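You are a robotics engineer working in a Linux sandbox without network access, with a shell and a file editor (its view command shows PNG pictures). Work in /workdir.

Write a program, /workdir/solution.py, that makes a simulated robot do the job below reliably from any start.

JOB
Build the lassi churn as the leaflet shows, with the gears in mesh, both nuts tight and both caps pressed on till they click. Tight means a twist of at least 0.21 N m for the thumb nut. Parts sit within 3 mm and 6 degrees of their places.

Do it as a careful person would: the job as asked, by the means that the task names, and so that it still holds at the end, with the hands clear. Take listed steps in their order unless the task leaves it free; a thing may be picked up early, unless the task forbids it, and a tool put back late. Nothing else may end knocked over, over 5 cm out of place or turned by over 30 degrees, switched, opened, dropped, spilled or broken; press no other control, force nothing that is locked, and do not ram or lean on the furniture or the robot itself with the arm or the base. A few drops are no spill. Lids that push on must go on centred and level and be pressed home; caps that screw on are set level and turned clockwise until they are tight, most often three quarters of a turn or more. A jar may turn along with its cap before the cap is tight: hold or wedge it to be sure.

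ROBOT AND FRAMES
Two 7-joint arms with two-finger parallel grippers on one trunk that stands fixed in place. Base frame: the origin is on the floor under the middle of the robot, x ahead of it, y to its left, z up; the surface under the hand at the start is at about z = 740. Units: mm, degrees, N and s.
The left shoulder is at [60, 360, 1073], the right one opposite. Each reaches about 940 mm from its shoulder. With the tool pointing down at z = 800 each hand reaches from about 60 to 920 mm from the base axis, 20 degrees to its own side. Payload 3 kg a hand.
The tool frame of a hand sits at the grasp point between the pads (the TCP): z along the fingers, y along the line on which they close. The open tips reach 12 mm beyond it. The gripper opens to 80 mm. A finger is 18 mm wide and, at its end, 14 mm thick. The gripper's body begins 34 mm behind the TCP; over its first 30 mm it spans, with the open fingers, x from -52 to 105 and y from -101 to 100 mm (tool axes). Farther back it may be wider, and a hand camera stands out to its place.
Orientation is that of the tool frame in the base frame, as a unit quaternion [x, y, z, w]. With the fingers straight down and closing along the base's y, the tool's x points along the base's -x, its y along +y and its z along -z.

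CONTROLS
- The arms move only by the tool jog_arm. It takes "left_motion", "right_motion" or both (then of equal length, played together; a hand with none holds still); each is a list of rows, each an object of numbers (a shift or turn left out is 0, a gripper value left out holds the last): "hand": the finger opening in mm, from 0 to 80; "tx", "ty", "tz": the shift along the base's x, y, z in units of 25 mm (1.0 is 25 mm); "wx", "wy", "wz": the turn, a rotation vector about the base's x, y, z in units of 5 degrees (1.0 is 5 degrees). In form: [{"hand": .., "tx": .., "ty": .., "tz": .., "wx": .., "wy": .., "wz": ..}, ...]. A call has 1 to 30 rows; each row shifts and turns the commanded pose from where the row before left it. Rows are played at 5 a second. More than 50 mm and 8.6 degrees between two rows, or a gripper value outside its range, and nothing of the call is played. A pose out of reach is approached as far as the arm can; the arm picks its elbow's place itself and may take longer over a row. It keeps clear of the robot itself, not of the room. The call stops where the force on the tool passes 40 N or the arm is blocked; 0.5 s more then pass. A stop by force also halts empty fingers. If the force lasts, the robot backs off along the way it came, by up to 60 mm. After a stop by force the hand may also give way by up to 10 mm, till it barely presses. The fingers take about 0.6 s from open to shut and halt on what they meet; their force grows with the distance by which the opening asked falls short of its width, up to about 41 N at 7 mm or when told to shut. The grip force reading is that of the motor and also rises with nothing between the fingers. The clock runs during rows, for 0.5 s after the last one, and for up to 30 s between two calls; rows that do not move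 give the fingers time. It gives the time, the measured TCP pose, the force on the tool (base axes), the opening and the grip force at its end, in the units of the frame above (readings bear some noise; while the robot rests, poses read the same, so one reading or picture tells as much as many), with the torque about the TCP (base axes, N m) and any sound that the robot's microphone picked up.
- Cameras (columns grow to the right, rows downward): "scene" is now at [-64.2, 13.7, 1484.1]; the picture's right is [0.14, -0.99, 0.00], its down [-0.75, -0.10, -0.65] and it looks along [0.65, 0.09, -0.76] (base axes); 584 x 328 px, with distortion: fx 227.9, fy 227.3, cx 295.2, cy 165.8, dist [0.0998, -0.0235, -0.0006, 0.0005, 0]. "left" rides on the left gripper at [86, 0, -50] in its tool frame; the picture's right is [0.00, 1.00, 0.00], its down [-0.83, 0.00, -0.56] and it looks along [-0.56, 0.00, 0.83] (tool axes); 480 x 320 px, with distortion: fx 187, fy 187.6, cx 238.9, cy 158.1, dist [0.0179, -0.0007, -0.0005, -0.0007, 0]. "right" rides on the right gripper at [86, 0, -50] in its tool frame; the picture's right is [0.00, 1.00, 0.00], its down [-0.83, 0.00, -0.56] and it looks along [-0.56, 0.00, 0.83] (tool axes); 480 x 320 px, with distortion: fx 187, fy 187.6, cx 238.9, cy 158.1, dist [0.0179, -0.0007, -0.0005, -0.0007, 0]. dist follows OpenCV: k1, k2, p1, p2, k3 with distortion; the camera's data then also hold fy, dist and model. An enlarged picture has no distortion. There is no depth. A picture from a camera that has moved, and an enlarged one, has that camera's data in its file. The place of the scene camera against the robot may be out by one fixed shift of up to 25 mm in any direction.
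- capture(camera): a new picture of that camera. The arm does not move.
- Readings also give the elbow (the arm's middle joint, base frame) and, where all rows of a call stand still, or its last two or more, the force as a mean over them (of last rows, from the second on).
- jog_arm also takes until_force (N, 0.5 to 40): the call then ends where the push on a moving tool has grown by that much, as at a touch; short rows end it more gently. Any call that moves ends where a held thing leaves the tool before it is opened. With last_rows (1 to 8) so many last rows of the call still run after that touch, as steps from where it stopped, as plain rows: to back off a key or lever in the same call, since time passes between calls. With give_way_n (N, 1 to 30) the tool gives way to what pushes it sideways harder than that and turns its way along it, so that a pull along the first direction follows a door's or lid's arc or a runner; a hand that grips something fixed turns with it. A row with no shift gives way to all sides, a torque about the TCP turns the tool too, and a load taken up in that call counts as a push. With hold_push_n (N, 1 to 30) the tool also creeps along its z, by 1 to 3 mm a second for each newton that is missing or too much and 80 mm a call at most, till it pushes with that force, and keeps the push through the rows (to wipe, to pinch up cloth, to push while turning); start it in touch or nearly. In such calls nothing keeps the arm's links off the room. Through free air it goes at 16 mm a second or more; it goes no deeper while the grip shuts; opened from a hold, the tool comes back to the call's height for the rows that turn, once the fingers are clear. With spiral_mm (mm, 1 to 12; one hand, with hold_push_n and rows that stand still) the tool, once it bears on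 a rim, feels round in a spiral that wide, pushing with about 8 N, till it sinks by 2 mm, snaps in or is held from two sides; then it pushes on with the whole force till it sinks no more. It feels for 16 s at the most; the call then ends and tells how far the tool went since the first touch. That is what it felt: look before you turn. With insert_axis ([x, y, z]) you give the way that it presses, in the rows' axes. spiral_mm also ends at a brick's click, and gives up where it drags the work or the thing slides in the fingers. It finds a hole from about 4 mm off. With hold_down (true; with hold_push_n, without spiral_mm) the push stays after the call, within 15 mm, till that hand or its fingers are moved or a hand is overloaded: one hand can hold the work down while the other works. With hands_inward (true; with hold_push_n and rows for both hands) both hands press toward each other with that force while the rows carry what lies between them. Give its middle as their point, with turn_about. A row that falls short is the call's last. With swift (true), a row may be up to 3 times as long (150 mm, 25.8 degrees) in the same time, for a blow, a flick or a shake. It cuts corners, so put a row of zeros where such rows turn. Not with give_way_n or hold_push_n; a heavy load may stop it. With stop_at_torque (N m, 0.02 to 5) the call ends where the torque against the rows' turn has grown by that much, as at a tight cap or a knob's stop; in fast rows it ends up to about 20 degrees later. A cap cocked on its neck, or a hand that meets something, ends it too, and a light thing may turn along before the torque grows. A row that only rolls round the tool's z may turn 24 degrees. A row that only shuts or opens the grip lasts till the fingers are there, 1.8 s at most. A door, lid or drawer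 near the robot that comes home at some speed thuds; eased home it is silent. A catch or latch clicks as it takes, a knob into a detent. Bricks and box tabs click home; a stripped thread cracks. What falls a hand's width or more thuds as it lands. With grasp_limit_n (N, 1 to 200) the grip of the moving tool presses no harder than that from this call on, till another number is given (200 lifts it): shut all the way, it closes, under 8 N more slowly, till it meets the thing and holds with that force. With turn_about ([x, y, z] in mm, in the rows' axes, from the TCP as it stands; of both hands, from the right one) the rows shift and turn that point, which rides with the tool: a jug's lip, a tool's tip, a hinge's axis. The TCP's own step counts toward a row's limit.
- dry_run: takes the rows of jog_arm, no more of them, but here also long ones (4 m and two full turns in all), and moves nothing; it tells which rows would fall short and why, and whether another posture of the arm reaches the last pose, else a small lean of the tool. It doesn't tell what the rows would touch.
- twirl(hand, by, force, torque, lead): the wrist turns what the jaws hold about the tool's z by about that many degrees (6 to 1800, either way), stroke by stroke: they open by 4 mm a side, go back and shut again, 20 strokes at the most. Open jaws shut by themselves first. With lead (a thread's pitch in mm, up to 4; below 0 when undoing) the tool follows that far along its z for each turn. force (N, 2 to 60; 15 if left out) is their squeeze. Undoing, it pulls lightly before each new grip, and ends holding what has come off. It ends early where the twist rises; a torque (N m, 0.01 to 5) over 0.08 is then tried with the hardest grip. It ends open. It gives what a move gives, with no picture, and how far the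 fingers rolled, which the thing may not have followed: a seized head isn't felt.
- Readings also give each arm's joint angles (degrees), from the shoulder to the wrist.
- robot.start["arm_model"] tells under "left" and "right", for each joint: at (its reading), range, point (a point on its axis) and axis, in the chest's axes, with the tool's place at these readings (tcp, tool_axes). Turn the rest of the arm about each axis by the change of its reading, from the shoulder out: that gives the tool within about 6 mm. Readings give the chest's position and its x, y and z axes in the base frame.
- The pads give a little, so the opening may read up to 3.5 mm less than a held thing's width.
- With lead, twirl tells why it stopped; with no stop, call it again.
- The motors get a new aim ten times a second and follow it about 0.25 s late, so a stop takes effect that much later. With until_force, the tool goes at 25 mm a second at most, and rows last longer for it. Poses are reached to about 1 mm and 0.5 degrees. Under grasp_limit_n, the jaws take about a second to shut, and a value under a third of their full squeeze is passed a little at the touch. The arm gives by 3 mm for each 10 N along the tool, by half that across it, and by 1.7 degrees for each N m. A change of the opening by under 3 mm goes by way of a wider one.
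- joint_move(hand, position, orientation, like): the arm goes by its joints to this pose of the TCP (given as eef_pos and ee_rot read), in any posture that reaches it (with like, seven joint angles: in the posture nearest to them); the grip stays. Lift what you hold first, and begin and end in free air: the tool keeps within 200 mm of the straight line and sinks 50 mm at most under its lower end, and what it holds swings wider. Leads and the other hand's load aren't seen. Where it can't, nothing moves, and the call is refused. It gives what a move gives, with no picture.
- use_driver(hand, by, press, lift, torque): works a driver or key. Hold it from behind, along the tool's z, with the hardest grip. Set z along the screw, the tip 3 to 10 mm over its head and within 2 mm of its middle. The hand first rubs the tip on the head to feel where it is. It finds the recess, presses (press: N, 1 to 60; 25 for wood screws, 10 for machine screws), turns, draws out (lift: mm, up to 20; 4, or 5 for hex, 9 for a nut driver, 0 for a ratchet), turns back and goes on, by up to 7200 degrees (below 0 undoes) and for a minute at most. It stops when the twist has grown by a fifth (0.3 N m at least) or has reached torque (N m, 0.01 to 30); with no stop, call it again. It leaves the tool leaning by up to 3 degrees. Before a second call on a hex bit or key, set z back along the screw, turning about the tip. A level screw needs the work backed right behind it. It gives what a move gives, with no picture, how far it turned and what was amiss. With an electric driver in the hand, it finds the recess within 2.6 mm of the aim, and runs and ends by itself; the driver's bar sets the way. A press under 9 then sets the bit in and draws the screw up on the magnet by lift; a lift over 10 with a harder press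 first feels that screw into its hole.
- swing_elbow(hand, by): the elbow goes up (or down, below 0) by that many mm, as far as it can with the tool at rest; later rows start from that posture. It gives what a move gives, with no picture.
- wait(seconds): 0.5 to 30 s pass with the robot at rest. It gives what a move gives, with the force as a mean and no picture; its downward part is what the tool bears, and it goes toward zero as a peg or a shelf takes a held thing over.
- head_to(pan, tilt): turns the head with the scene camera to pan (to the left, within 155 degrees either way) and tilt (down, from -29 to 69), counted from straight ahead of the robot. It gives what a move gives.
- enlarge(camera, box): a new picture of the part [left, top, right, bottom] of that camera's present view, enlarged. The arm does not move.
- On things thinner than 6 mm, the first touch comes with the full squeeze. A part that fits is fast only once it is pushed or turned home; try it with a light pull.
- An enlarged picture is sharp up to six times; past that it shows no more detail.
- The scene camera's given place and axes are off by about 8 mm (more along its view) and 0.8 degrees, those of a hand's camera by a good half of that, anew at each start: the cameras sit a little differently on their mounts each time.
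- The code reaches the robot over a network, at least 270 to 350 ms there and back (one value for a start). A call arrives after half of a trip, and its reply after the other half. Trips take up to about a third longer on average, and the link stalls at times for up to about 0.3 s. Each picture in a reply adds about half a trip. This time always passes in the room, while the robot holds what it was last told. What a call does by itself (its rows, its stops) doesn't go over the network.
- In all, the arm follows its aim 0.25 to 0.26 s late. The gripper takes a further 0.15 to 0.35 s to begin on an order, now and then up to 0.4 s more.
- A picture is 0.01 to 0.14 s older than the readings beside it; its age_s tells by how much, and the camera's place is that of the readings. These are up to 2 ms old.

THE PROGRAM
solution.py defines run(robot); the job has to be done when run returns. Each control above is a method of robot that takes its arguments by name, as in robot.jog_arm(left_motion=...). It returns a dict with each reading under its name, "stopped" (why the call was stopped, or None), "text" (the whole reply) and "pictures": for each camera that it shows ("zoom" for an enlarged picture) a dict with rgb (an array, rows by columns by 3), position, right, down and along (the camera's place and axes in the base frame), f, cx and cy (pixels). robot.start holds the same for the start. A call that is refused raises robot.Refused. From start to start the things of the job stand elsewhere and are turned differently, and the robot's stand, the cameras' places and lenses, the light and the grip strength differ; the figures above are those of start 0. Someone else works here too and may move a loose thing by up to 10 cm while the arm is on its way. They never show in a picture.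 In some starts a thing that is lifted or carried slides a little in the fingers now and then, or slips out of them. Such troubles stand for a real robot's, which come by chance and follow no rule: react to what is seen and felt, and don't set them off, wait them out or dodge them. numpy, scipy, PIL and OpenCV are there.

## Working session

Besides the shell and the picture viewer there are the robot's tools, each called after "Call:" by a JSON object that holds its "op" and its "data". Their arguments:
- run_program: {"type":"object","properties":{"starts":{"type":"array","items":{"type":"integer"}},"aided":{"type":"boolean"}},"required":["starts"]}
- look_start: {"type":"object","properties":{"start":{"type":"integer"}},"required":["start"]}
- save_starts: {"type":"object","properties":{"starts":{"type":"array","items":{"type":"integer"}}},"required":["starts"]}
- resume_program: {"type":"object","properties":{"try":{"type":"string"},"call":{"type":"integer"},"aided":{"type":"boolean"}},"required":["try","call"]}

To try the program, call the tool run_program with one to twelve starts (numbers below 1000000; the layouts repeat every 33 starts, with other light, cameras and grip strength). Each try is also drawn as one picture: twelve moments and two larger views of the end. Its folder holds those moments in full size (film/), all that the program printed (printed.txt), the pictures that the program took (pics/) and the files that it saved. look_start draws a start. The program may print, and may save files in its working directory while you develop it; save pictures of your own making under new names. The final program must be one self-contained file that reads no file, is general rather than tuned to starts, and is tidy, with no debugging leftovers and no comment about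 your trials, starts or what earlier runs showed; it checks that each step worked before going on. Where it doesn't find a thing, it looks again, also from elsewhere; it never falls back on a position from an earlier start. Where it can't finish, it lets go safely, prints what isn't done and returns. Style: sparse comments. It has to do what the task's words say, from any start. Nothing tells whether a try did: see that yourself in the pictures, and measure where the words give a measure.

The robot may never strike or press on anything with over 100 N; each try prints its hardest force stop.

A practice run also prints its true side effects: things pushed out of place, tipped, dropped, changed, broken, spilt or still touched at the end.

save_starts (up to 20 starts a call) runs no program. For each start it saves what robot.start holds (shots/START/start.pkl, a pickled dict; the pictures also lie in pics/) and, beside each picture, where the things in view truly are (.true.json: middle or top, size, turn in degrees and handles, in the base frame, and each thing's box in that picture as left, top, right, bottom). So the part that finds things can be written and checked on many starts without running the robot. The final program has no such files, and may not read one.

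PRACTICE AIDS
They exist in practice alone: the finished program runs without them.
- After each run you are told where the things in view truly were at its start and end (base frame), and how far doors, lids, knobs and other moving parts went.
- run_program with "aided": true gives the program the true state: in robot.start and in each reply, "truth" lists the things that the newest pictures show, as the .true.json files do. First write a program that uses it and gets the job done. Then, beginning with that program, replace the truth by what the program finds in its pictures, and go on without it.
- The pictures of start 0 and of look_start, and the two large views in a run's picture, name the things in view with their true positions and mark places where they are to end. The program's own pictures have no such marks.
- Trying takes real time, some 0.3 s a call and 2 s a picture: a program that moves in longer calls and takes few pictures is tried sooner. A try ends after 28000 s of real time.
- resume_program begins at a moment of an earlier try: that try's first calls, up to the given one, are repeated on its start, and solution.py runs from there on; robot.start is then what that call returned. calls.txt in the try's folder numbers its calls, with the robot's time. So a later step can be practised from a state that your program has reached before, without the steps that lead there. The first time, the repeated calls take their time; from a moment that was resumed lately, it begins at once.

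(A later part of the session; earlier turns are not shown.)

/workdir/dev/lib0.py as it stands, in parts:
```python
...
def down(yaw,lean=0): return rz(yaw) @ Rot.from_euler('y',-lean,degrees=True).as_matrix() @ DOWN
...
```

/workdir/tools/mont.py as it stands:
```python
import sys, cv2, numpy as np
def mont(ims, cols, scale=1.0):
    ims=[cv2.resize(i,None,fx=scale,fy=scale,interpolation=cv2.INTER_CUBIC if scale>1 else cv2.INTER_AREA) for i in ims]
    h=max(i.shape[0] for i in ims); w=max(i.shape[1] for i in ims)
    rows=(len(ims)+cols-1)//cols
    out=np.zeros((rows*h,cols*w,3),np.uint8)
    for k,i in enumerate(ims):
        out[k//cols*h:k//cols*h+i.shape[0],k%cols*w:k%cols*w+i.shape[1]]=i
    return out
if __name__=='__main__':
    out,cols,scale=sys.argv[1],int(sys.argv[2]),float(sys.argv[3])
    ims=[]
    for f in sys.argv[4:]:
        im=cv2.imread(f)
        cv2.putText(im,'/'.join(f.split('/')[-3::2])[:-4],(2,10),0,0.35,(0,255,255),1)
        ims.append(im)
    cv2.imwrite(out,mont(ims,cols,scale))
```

View /workdir/view/a.png

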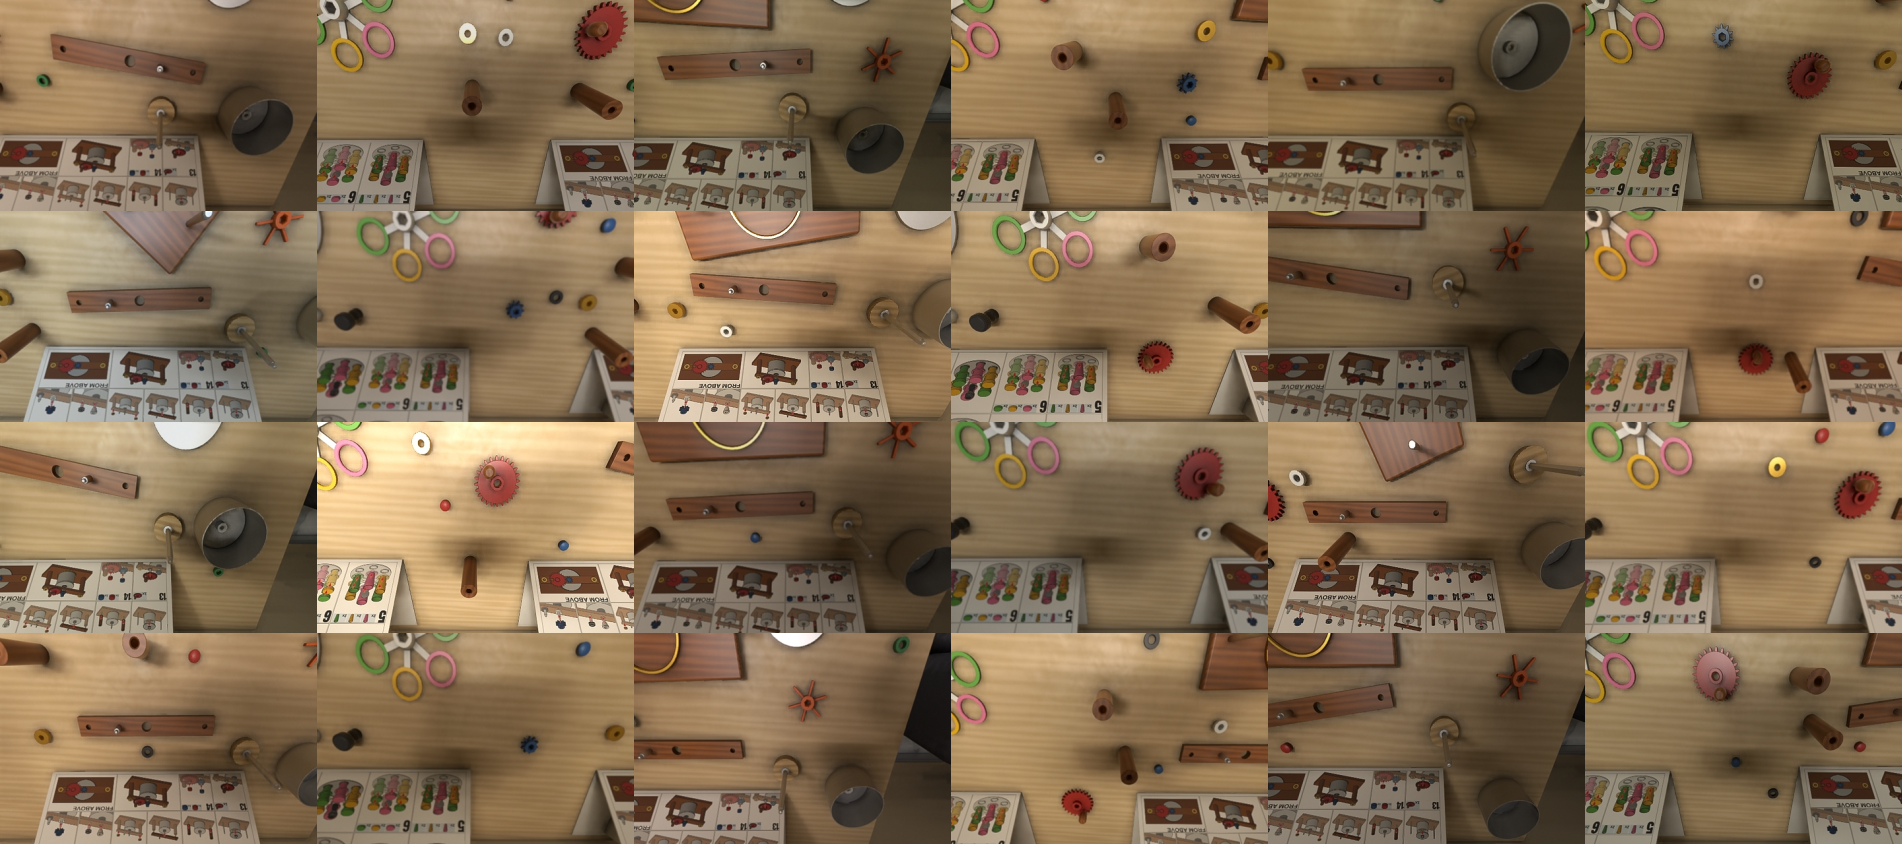

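View /workdir/view/b.png

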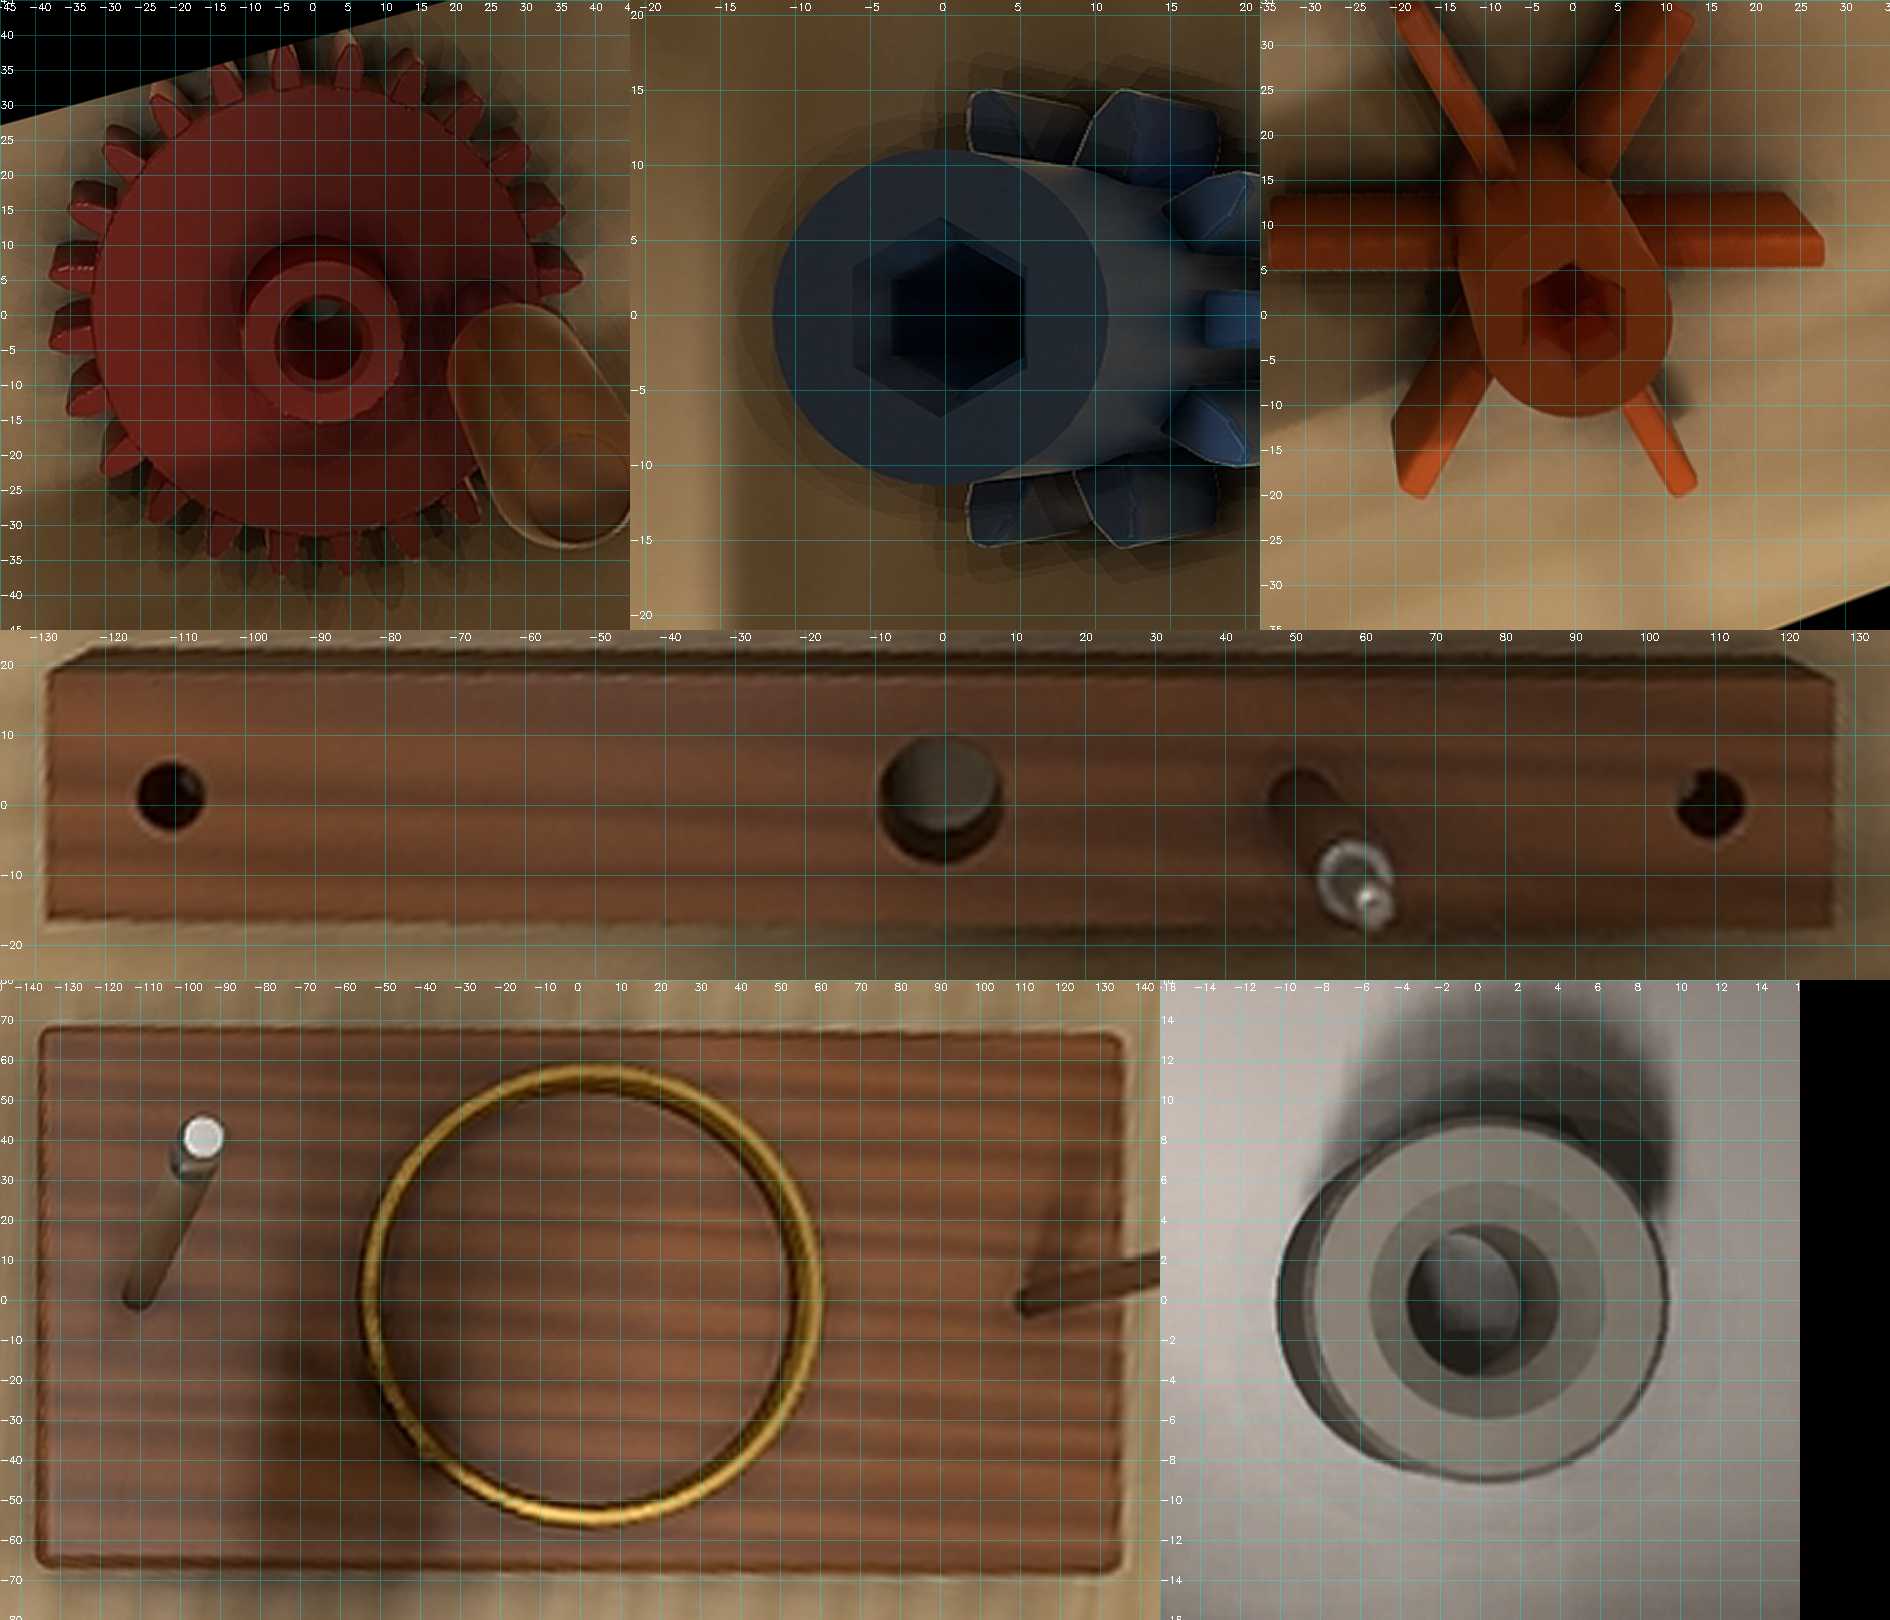

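```bash
cd /workdir && mkdir -p src
cat > src/a_geometry.py <<'EOF'
"""Builds the lassi churn: finds the parts with the hand cameras and fits them in the leaflet's order."""
from functools import cached_property, lru_cache

import cv2
import numpy as np
from scipy.spatial.transform import Rotation

TABLE = 740.0
UP = np.array([0.0, 0.0, 1.0])


class Trouble(Exception):
    """A step did not go as it should."""


# ---------------------------------------------------------------- poses

def turn(vector):
    return cv2.Rodrigues(np.radians(np.asarray(vector, float)))[0]


def turn_of(R):
    return Rotation.from_matrix(R[:3, :3]).as_rotvec(degrees=True)


def pose(position=(0, 0, 0), rotation=(0, 0, 0)):
    T = np.eye(4)
    T[:3, :3] = rotation if np.ndim(rotation) == 2 else turn(rotation)
    T[:3, 3] = position
    return T


def upright(position, yaw=0.0):
    return pose(position, (0, 0, yaw))


def inverse(T):
    return pose(-T[:3, 3] @ T[:3, :3], T[:3, :3].T)


def carry(T, points):
    return np.asarray(points, float) @ T[:3, :3].T + T[:3, 3]


def shifted(T, by):
    return pose(T[:3, 3] + by, T[:3, :3])


def at_height(T, z):
    return shifted(T, (z - T[2, 3]) * UP)


def yaw_of(T):
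    return np.degrees(np.arctan2(T[1, 0], T[0, 0]))


def tilt_of(T):
    return np.degrees(np.arccos(np.clip(T[2, 2], -1, 1)))


def heading(yaw):
    return np.array([np.cos(np.radians(yaw)), np.sin(np.radians(yaw)), 0.0])


def bearing(vector):
    return np.degrees(np.arctan2(vector[1], vector[0]))


def wrap(angle, period=360):
    return (angle + period / 2) % period - period / 2


def length(vectors):
    return np.linalg.norm(vectors, axis=-1)


def unit(vectors):
    return vectors / np.maximum(length(vectors), 1e-9)[..., None]


def swing(a, b):
    """The shortest rotation that takes direction a to direction b."""
    axis = np.cross(a, b)
    return turn(unit(axis) * np.degrees(np.arctan2(length(axis), np.dot(a, b))))


def grid(*axes):
    return np.stack(np.meshgrid(*axes, indexing="ij"), -1).reshape(-1, len(axes))


def circle(radius, count, start=0.0):
    angles = np.radians(start + np.arange(count) * 360 / count)
    return radius * np.c_[np.cos(angles), np.sin(angles)]


EOF
cat > src/b_shapes.py <<'EOF'
# ---------------------------------------------------------------- shapes

class Shape:
    """Edge samples (point, tangent, the two face normals, weight as a crease) and convex solids."""

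    def __init__(self, edges=(), solids=()):
        self.edges = np.array(edges, float).reshape(-1, 13)
        self.solids = list(solids)

    def __add__(self, other):
        return Shape(np.r_[self.edges, other.edges], self.solids + other.solids)

    def placed(self, T):
        edges = self.edges.copy()
        edges[:, :12] = (edges[:, :12].reshape(-1, 3) @ T[:3, :3].T).reshape(-1, 12)
        edges[:, :3] += T[:3, 3]
        back = np.linalg.inv(T)
        return Shape(edges, [planes @ back for planes in self.solids])

    def repeated(self, count, start=0.0):
        copies = (self.placed(upright((0, 0, 0), start + 360 * k / count)) for k in range(count))
        return sum(copies, Shape())

    def blank(self):
        return Shape((), self.solids)

    def hides(self, eye, points):
        hidden = np.zeros(len(points), bool)
        for planes in self.solids:
            near = planes[:, :3] @ eye + planes[:, 3]
            slope = (points - eye) @ planes[:, :3].T + 1e-9
            cut = -near / slope
            enters = np.where(slope < 0, cut, 0).max(1, initial=0)
            leaves = np.where(slope > 0, cut, 1).min(1, initial=1)
            hidden |= enters < leaves
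        return hidden

    def outline(self, eye, cover=None):
        """Points, tangents and weights of the edges that show from the eye."""
        sight = eye - self.edges[:, :3]
        first = (self.edges[:, 6:9] * sight).sum(1) > 0
        second = (self.edges[:, 9:12] * sight).sum(1) > 0
        weight = np.where(first != second, 1.0, first * self.edges[:, 12])
        edges, weight = self.edges[weight > 0], weight[weight > 0]
        shown = ~self.hides(eye, edges[:, :3])
        if cover is not None:
            shown &= ~cover.hides(eye, edges[:, :3])
        return edges[shown, :3], edges[shown, 3:6], weight[shown]


def solid(corners, low, high, inset=0.15):
    corners = np.asarray(corners, float)
    side = unit(np.roll(corners, -1, 0) - corners)
    normals = np.c_[side[:, 1], -side[:, 0]]
    walls = np.c_[normals, np.zeros(len(corners)), inset - (normals * corners).sum(1)]
    return Shape((), [np.r_[walls, [[0, 0, 1, inset - high], [0, 0, -1, inset + low]]]])


def rectangle(x0, x1, y0, y1):
    return [(x0, y0), (x1, y0), (x1, y1), (x0, y1)]


def line(a, b, first, second, crease, spacing):
    a, b = np.array(a, float), np.array(b, float)
    count = max(1, round(length(b - a) / spacing))
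    return [np.r_[a + (b - a) * (k + 0.5) / count, unit(b - a), first, second, crease] for k in range(count)]


def prism(corners, low, high, spacing=2.0, crease=0.4):
    corners = np.asarray(corners, float)
    body = solid(corners, low, high)
    normals = body.solids[0][:len(corners), :3]
    edges = []
    for k, (a, b) in enumerate(zip(corners, np.roll(corners, -1, 0))):
        edges += line([*a, low], [*b, low], normals[k], -UP, crease, spacing)
        edges += line([*a, high], [*b, high], normals[k], UP, crease, spacing)
        edges += line([*a, low], [*a, high], normals[k], normals[k - 1], crease, spacing)
    return Shape(edges) + body


def lathe(profile, count=40, spacing=2.0, crease=0.4):
    """The edges of a turned surface; the profile (radius, height) runs up the outside, then inward."""
    profile = np.array(profile, float)
    slope = unit(np.diff(profile, axis=0))
    edges = []

    def normal(k, angle):
        return heading(angle) * slope[k, 1] - UP * slope[k, 0]

    for angle in np.arange(count) * 360 / count:
        points = profile[:, :1] * heading(angle) + profile[:, 1:] * UP
        for k in range(len(slope)):
            if k:
                edges.append(np.r_[points[k], heading(angle + 90), normal(k - 1, angle), normal(k, angle), crease])
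            if profile[k + 1, 1] - profile[k, 1] > 2.5:
                sides = normal(k, angle - 180 / count), normal(k, angle + 180 / count)
                edges += line(points[k], points[k + 1], *sides, 0, spacing)
    return Shape(edges)


def drum(radius, low, high, bevel=0.6, **style):
    body = solid(circle(radius, 20), low, high, 0.15 + bevel / 2)
    if not bevel:
        return lathe([(0, low), (radius, low), (radius, high), (0, high)], **style) + body
    inner = radius - bevel
    return lathe([(0, low), (inner, low), (radius, low + bevel), (radius, high - bevel), (inner, high), (0, high)],
                 **{"crease": 0.2, **style}) + body


def mark(corners, z, spacing=1.5, crease=0.6):
    """An outline on a face that looks up, such as the mouth of a bore."""
    edges = []
    for a, b in zip(corners, np.roll(corners, -1, 0)):
        edges += line([*a, z], [*b, z], UP, UP, crease, spacing)
    return Shape(edges)


def hexagon(across_flats):
    return circle(across_flats / np.sqrt(3), 6, 30)


def mouth(radius, z, crease=0.6):
    return mark(circle(radius * 1.008, 24), z, 10, crease)


def pads(opening):
    pad = prism(rectangle(-8.7, 8.7, 0, 9.7), -6.0, 11.8, 1.0, 0.5)
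    keep = (pad.edges[:, 1] > 0.1) | (abs(pad.edges[:, 0]) > 4) & (abs(pad.edges[:, 2] - 3) > 4)
    keep &= (pad.edges[:, 1] > 0.1) | (pad.edges[:, 0] > 8.6) | (pad.edges[:, 2] < -5.9)
    return Shape(pad.edges[keep], pad.solids).placed(pose((0, opening / 2, 0))).repeated(2)


@lru_cache(None)
def fingers(opening):
    tip = solid(rectangle(-9.6, 9.6, -0.6, 16), -8, 12.8)
    shank = solid(rectangle(-11, 11, 8, 27), -36, -6)
    return (tip + shank).placed(pose((0, opening / 2, 0))).repeated(2)


BOARD, ROD_SPAN, ROD_TOP, AXLE_SPAN = 16.0, 110.0, 162.0, 51.0
ROD = drum(4, BOARD, ROD_TOP, 1.0, count=20, spacing=6)
RING = lathe([(57, 16), (57, 20), (53, 20), (53, 16)], 72, crease=0.6)
HOLDER = drum(25, -4, 19, count=48, crease=0.5)
FLANGE = drum(8, 19, 22, 0, crease=1.0)
SHAFT_BAR = (prism(hexagon(8), 22, 149, 3.0, 0.6)
             + lathe([(3, 149), (3, 157.3), (1.6, 159), (0, 159)], 24, 1.0) + solid(circle(3, 12), 149, 158))
POT_WALL = solid(rectangle(47.5, 50.5, -10.2, 10.2), 0, 88.5).repeated(16)
SHAPES = {
    "base": prism(rectangle(-135, 135, -67.5, 67.5), 0, BOARD, 6) + RING + ROD.placed(pose((ROD_SPAN, 0, 0))).repeated(2),
    "pot": lathe([(50, 6), (50, 88), (48, 88), (48, 6)], 90, 8, 1.0),
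    "shaft": FLANGE + SHAFT_BAR,
    "wheel": drum(11, 0, 18, 0) + mark(hexagon(11.4), 18) + prism(rectangle(9, 33.8, -1.8, 1.8), 0, 9).repeated(6),
    "spacer": drum(10, 0, 12) + mouth(6.1, 12, 0.3),
    "lid": drum(54, 0, 9, 0, count=90, crease=0.8) + drum(15, 9, 22) + mouth(7.2, 22, 0.2),
    "pillar": drum(14, 0, 112, spacing=4) + mouth(6, 112, 0.3),
    "bridge": (prism(rectangle(-128, 128, -18, 18), 0, 14, 4) + mouth(9, 14, 1.0)
               + mouth(4.8, 14, 1.0).placed(pose((ROD_SPAN, 0, 0))).repeated(2)
               + (drum(5, 14, 41, count=20) + drum(3, 41, 50, 1.2, count=12)).placed(pose((AXLE_SPAN, 0, 0)))),
    "nut": drum(14, 4, 15) + drum(9, 0, 4) + mouth(5.1, 15),
    "bush": drum(11.3, 11, 19) + drum(8.3, 0, 11) + mouth(5.9, 19, 0.3),
    "collar": drum(12, 0, 8) + mouth(6, 8, 0.3),
    "pinion": (drum(11.1, 0, 20, 0) + mark(hexagon(11.4), 20)
               + prism([(10, -1.8), (14.2, -2.0), (17.4, -0.8), (17.4, 0.8), (14.2, 2.0), (10, 1.8)], 0, 10).repeated(10)),
    "crank": (drum(32.2, 0, 10, 0, count=24) + drum(11, 10, 18, 0) + mouth(6.2, 18)
              + prism([(31.5, -2.2), (35, -2.0), (38.7, -0.8), (38.7, 0.8), (35, 2.0), (31.5, 2.2)], 0, 10, 4).repeated(24, 7.5)
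              + drum(8, 22, 54, 3.5).placed(pose((27, 0, 0)))),
    "cap": (lathe([(0, 0), (9, 0), (9, 12.2), (6, 14), (0, 14)], crease=0.2) + solid(circle(9, 20), 0, 12.2)),
}


EOF
cat > src/c_vision.py <<'EOF'
# ---------------------------------------------------------------- fitting shapes to pictures

MOUNT = pose((86.5, 0, -50.4), turn((0, -34.18, 0)) @ turn((0, 0, 90)))


def sample(image, pixels):
    flat = np.ascontiguousarray(pixels, np.float32).reshape(-1, pixels.shape[-2], 2)
    return cv2.remap(image, flat, None, cv2.INTER_LINEAR).reshape(pixels.shape[:-1] + image.shape[2:])


def blur(image, sigma):
    return cv2.GaussianBlur(image, (0, 0), sigma)


class View:
    """An enlarged picture of a hand camera, with the poses of the tool and the camera."""

    def __init__(self, picture, mount, opening):
        self.rgb = picture["rgb"]
        self.f, self.centre = picture["f"], np.array([picture["cx"], picture["cy"]])
        self.size = np.array(self.rgb.shape[1::-1])
        axes = Rotation.from_matrix(np.c_[picture["right"], picture["down"], picture["along"]]).as_matrix()
        self.tool = pose(picture["position"], axes) @ inverse(MOUNT)
        self.camera = self.tool @ mount
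        self.fingers = fingers(round(opening)).placed(self.tool)
        self.tensors = {}

    def pixels(self, local):
        return self.f * local[..., :2] / np.maximum(local[..., 2:], 1.0) + self.centre

    def project(self, points):
        return self.pixels(carry(inverse(self.camera), points))

    def contains(self, pixels, margin=4):
        return ((pixels > margin) & (pixels < self.size - 1 - margin)).all(-1)

    def tensor(self, sigma):
        """Colour gradient tensor in units of the picture's grain, with shadow edges played down."""
        if sigma not in self.tensors:
            image = blur(self.rgb.astype(np.float32), sigma)
            around = blur(image, 2 * sigma + 2) + 8
            level = length(around)[..., None]
            hue = around / level
            gx, gy = ((g - 0.6 * hue * (g * hue).sum(2, keepdims=True)) / np.sqrt(level)
                      for g in np.gradient(image, axis=(1, 0)))
            xx, yy, xy = (gx * gx).sum(2), (gy * gy).sum(2), (gx * gy).sum(2)
            grain = 4 * np.median(xx + yy) + (0.03 / sigma) ** 2
            self.tensors[sigma] = (np.dstack([xx + yy, xx - yy, 2 * xy]) / grain).astype(np.float32)
        return self.tensors[sigma]


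class Trace:
    """The edges of a shape as one view should show them."""

    def __init__(self, view, shape, to_camera, cover=None):
        points, tangents, weight = shape.outline(inverse(to_camera)[:3, 3], cover)
        pixels = view.pixels(carry(to_camera, points))
        along = view.pixels(carry(to_camera, points + 0.1 * tangents)) - pixels
        self.scale = view.f / np.median(carry(to_camera, shape.edges[:, :3])[:, 2])
        keep = view.contains(pixels)
        self.view, self.points, self.pixels = view, points[keep], pixels[keep]
        self.weight = (weight * np.minimum(10 * length(along) / self.scale, 1))[keep]
        self.normals = unit(along[keep])[:, ::-1] * [1, -1]
        nx, ny = self.normals.T
        self.double = np.c_[nx * nx - ny * ny, 2 * nx * ny]

    def agreement(self, pixels, sigma):
        """How well the picture's edges run along the trace when it is drawn at these pixels."""
        t = sample(self.view.tensor(sigma), pixels)
        return (t[..., 1:] * self.double).sum(-1) / (t[..., 0] + 1) @ self.weight

    def snap(self, reach):
        """The offset to the nearest strong edge across each sample, and the trust in it."""
        steps = np.arange(-reach - 1, reach + 1.01, 0.5)
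        t = sample(self.view.tensor(1.2), self.pixels[:, None] + steps[:, None] * self.normals[:, None])
        across = np.sqrt(np.maximum((t[..., 1:] * self.double[:, None]).sum(-1), 0))
        left, middle, right = across[:, :-2], across[:, 1:-1], across[:, 2:]
        merit = np.sqrt(middle) * np.exp(-(steps[1:-1] / reach) ** 2) * ((middle > left) & (middle >= right))
        best = np.arange(len(merit)), merit.argmax(1)
        a, b, c = left[best], middle[best], right[best]
        offset = steps[1:-1][best[1]] + np.clip(0.25 * (c - a) / (2 * b - a - c + 1e-6), -0.5, 0.5)
        return offset, (merit[best] > 0) * b * b / (t[:, 1:-1, 0][best] + 1)


def settle(shots, place, spread, x=None, reaches=(1.6, 1.0, 0.6, 0.4, 0.4)):
    """Adjusts x until the shapes, put before their cameras by place(x), lie on the pictures' edges."""
    spread = np.asarray(spread, float)
    x = np.zeros(len(spread)) if x is None else np.array(x, float)
    free = np.flatnonzero(spread)
    support = 0.0
    for reach in reaches:
        now = place(x)
        nudged = [place(x + 0.01 * np.eye(len(x))[k]) for k in free]
        normal, pull = np.diag(spread[free] ** -2), -x[free] / spread[free] ** 2
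        found = total = 0.0
        for k, (view, shape, cover) in enumerate(shots):
            trace = Trace(view, shape, now[k], cover)
            if len(trace.points) < 8:
                continue
            window = max(reach * trace.scale, 2.0 + reach)
            offset, trust = trace.snap(window)
            moved = np.array([view.pixels(carry(T[k], trace.points)) for T in nudged]) - trace.pixels
            slope = (moved * trace.normals).sum(-1).T / 0.01
            weight = 0.15 * trace.weight * trust / (1 + (2.5 * offset / window) ** 2)
            normal += slope.T * weight @ slope
            pull += slope.T * weight @ offset
            found += trace.weight @ (trust * (abs(offset) < 0.7 * window))
            total += trace.weight.sum()
        x[free] += np.linalg.solve(normal, pull)
        support = found / max(total, 15)
    return x, support


def locate(views, shape, guess, spread, sweep=(0, 0, 0), turns=((0, 0, 0),), frame=None, cover=None, step=1.0):
    """The pose of a shape near a guess, and the share of its edges that the pictures bear out.

    The shifts within sweep and the given turns are tried first, in the axes of frame and about its origin.
    """
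    frame = pose(guess[:3, 3]) if frame is None else frame
    local = inverse(frame) @ guess
    to_cameras = [inverse(view.camera) @ frame for view in views]
    covers = [view.fingers + (cover or Shape()) for view in views]
    shifts = grid(*(np.linspace(-s, s, 2 * round(s / step) + 1) for s in sweep))

    def place(x):
        return [T @ pose(x[:3], x[3:]) @ local for T in to_cameras]

    def shots(x):
        back = inverse(frame @ pose(x[:3], x[3:]) @ local)
        return [(view, shape, hidden.placed(back)) for view, hidden in zip(views, covers)]

    tries = []
    for rotation in turns:
        x = np.r_[0, 0, 0, rotation]
        score, total = np.zeros(len(shifts)), 1e-6
        for (view, _, hidden), T, to_camera in zip(shots(x), place(x), to_cameras):
            trace = Trace(view, shape, T, hidden)
            if len(trace.points) >= 8:
                pixels = view.pixels(carry(T, trace.points) + (shifts @ to_camera[:3, :3].T)[:, None])
                score += trace.agreement(pixels, 1.2 * max(1, round(trace.scale * step / 3.5)))
                total += trace.weight.sum()
        tries.append((score.max() / total, np.r_[shifts[score.argmax()], rotation]))
    tries.sort(key=lambda entry: -entry[0])
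    x, support = max((settle(shots(x), place, spread, x) for _, x in tries[:2]), key=lambda entry: entry[1])
    return frame @ pose(x[:3], x[3:]) @ local, support


EOF
cat > tools/common.py <<'EOF'
import sys,glob,pickle,time,os
sys.path.insert(0,'/workdir/tools')
from mont import mont
for f in sorted(glob.glob('/workdir/src/*.py')): exec(compile(open(f).read(),f,'exec'))
np.set_printoptions(precision=2,suppress=True,linewidth=200)
def overlay(view,shape,T,cover=None,text='',gain=1.3,im=None):
    if im is None: im=np.clip(255*(view.rgb[...,::-1]/255.)**(1/gain),0,255).astype(np.uint8).copy()
    c=(view.fingers+(cover or Shape())).placed(inverse(T)) if cover is not False else None
    tr=Trace(view,shape,inverse(view.camera)@T,c)
    for p,w in zip(tr.pixels,tr.weight): im[int(round(p[1])),int(round(p[0]))]=(0,255,0) if w>.7 else (255,255,0)
    cv2.putText(im,text,(2,12),0,.42,(0,255,255))
    return im
def xmount(x): return MOUNT@pose(x[:3],x[3:])
M0={'right':xmount(np.array([3.882,3.984,1.295,-0.543,-0.359,0.236])),'left':xmount(np.array([-2.231,-4.016,2.617,0.474,0.021,-0.053]))}
EOF
cat > tools/t1.py <<'EOF'
exec(open('/workdir/tools/common.py').read())
ims=[]
for d in sorted(glob.glob('runs/00[89]*'))[:8]:
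  E=pickle.load(open(d+'/pics.pkl','rb'))
  for side in('left','right'):
    vs=[View(e['pic'],MOUNT,80) for e in E if e['side']==side and e['tag'][:3]=='pad']
    for v in vs: v.camera=MOUNT; v.fingers=Shape()
    t=time.time()
    T,s=locate(vs[:2],pads(80),np.eye(4),[8,8,8,.6,.6,.6],(16,14,16),step=2)
    x0=np.r_[T[:3,3],turn_of(T)]
    x,s2=settle([(v,pads(o),None) for v,o in zip(vs,(80,80,10))],lambda x:[inverse(MOUNT)@pose(x[:3],x[3:])]*3,[8,8,8,.6,.6,.6],x0)
    print(d,side,x0,round(s,2),x,round(s2,2),round(time.time()-t,2))
    if d.endswith('start0'): Tt=MOUNT@inverse(M0[side]); print('   ref',Tt[:3,3],turn_of(Tt))
    if d.endswith('start0'): ims+=[overlay(v,pads(o),Tt) for v,o in zip(vs,(80,80,10))]
cv2.imwrite('view/a.png',mont(ims,3,1.3))
EOF
python3 tools/t1.py
```

```text
runs/008_start0 left [-2.32  2.16 -4.47  0.08 -0.25  0.13] 0.49 [-2.28  2.31 -4.58  0.09 -0.32  0.43] 0.42 0.22
   ref [-2.23  2.15 -5.15] [-0.01 -0.47  0.06]
runs/008_start0 right [-4.81 -7.85  8.4   0.35  0.06 -0.34] 0.36 [-5.15 -7.65  8.4   0.6  -0.07 -0.19] 0.33 0.2
   ref [ 4.49 -3.16  1.96] [-0.16  0.54 -0.4 ]
runs/008_start11 left [-2.61  2.71  6.27  0.15  0.    0.09] 0.36 [-2.6   2.64  5.45  0.19 -0.22 -0.07] 0.53 0.2
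runs/008_start11 right [ 4.59 -0.44 -8.26  0.1  -0.29 -0.  ] 0.53 [ 4.57 -0.09 -8.24  0.42 -0.31  0.72] 0.47 0.2
runs/008_start18 left [ 1.08  1.53  5.4   0.32 -0.08 -0.05] 0.45 [ 1.08  1.62  4.74  0.08 -0.33  0.19] 0.57 0.2
runs/008_start18 right [-6.14 -3.59 11.86  0.6  -0.1  -0.36] 0.4 [-6.19 -3.51 11.72  0.55 -0.13 -0.22] 0.29 0.2
runs/008_start5 left [-5.62 -1.77  8.85  0.22 -0.18 -0.06] 0.48 [-5.28 -1.41  8.73  0.59 -0.36  0.37] 0.5 0.2
runs/008_start5 right [ 5.22  3.28 -6.46 -0.16 -0.32  0.19] 0.55 [ 5.24  3.6  -6.48  0.18 -0.38  0.87] 0.49 0.2
runs/009_start1 left [ 4.11 -0.39  5.46 -0.12 -0.06  0.22] 0.41 [ 4.07 -0.38  5.45 -0.12 -0.01  0.23] 0.42 0.22
runs/009_start1 right [-0.64 -1.45 -1.24  0.03 -0.15  0.11] 0.57 [-0.66 -1.45 -1.23  0.05 -0.21  0.12] 0.57 0.2
runs/009_start10 left [ 1.81  0.64 -1.78 -0.07 -0.16  0.17] 0.55 [ 1.77  0.62 -1.76 -0.09 -0.2   0.12] 0.47 0.2
runs/009_start10 right [-2.46  1.46  5.26  0.27 -0.26 -0.12] 0.55 [-2.51  1.37  5.29  0.2  -0.3  -0.28] 0.56 0.19
runs/009_start12 left [ 4.19 -0.69 -4.2  -0.17 -0.03  0.24] 0.52 [ 4.17 -0.67 -4.19 -0.12 -0.    0.32] 0.49 0.2
runs/009_start12 right [-4.43 -7.75  5.77  0.1   0.08 -0.1 ] 0.41 [-4.71 -7.54  5.7   0.27 -0.09  0.14] 0.28 0.2
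runs/009_start13 left [ 3.99  1.13 -0.2  -0.36 -0.03  0.13] 0.34 [ 4.    1.29 -0.71  0.06 -0.12  0.49] 0.54 0.2
runs/009_start13 right [-4.98 -3.65  5.86 -0.21  0.01  0.23] 0.54 [-4.98 -3.82  5.86 -0.45  0.04 -0.2 ] 0.38 0.2
```

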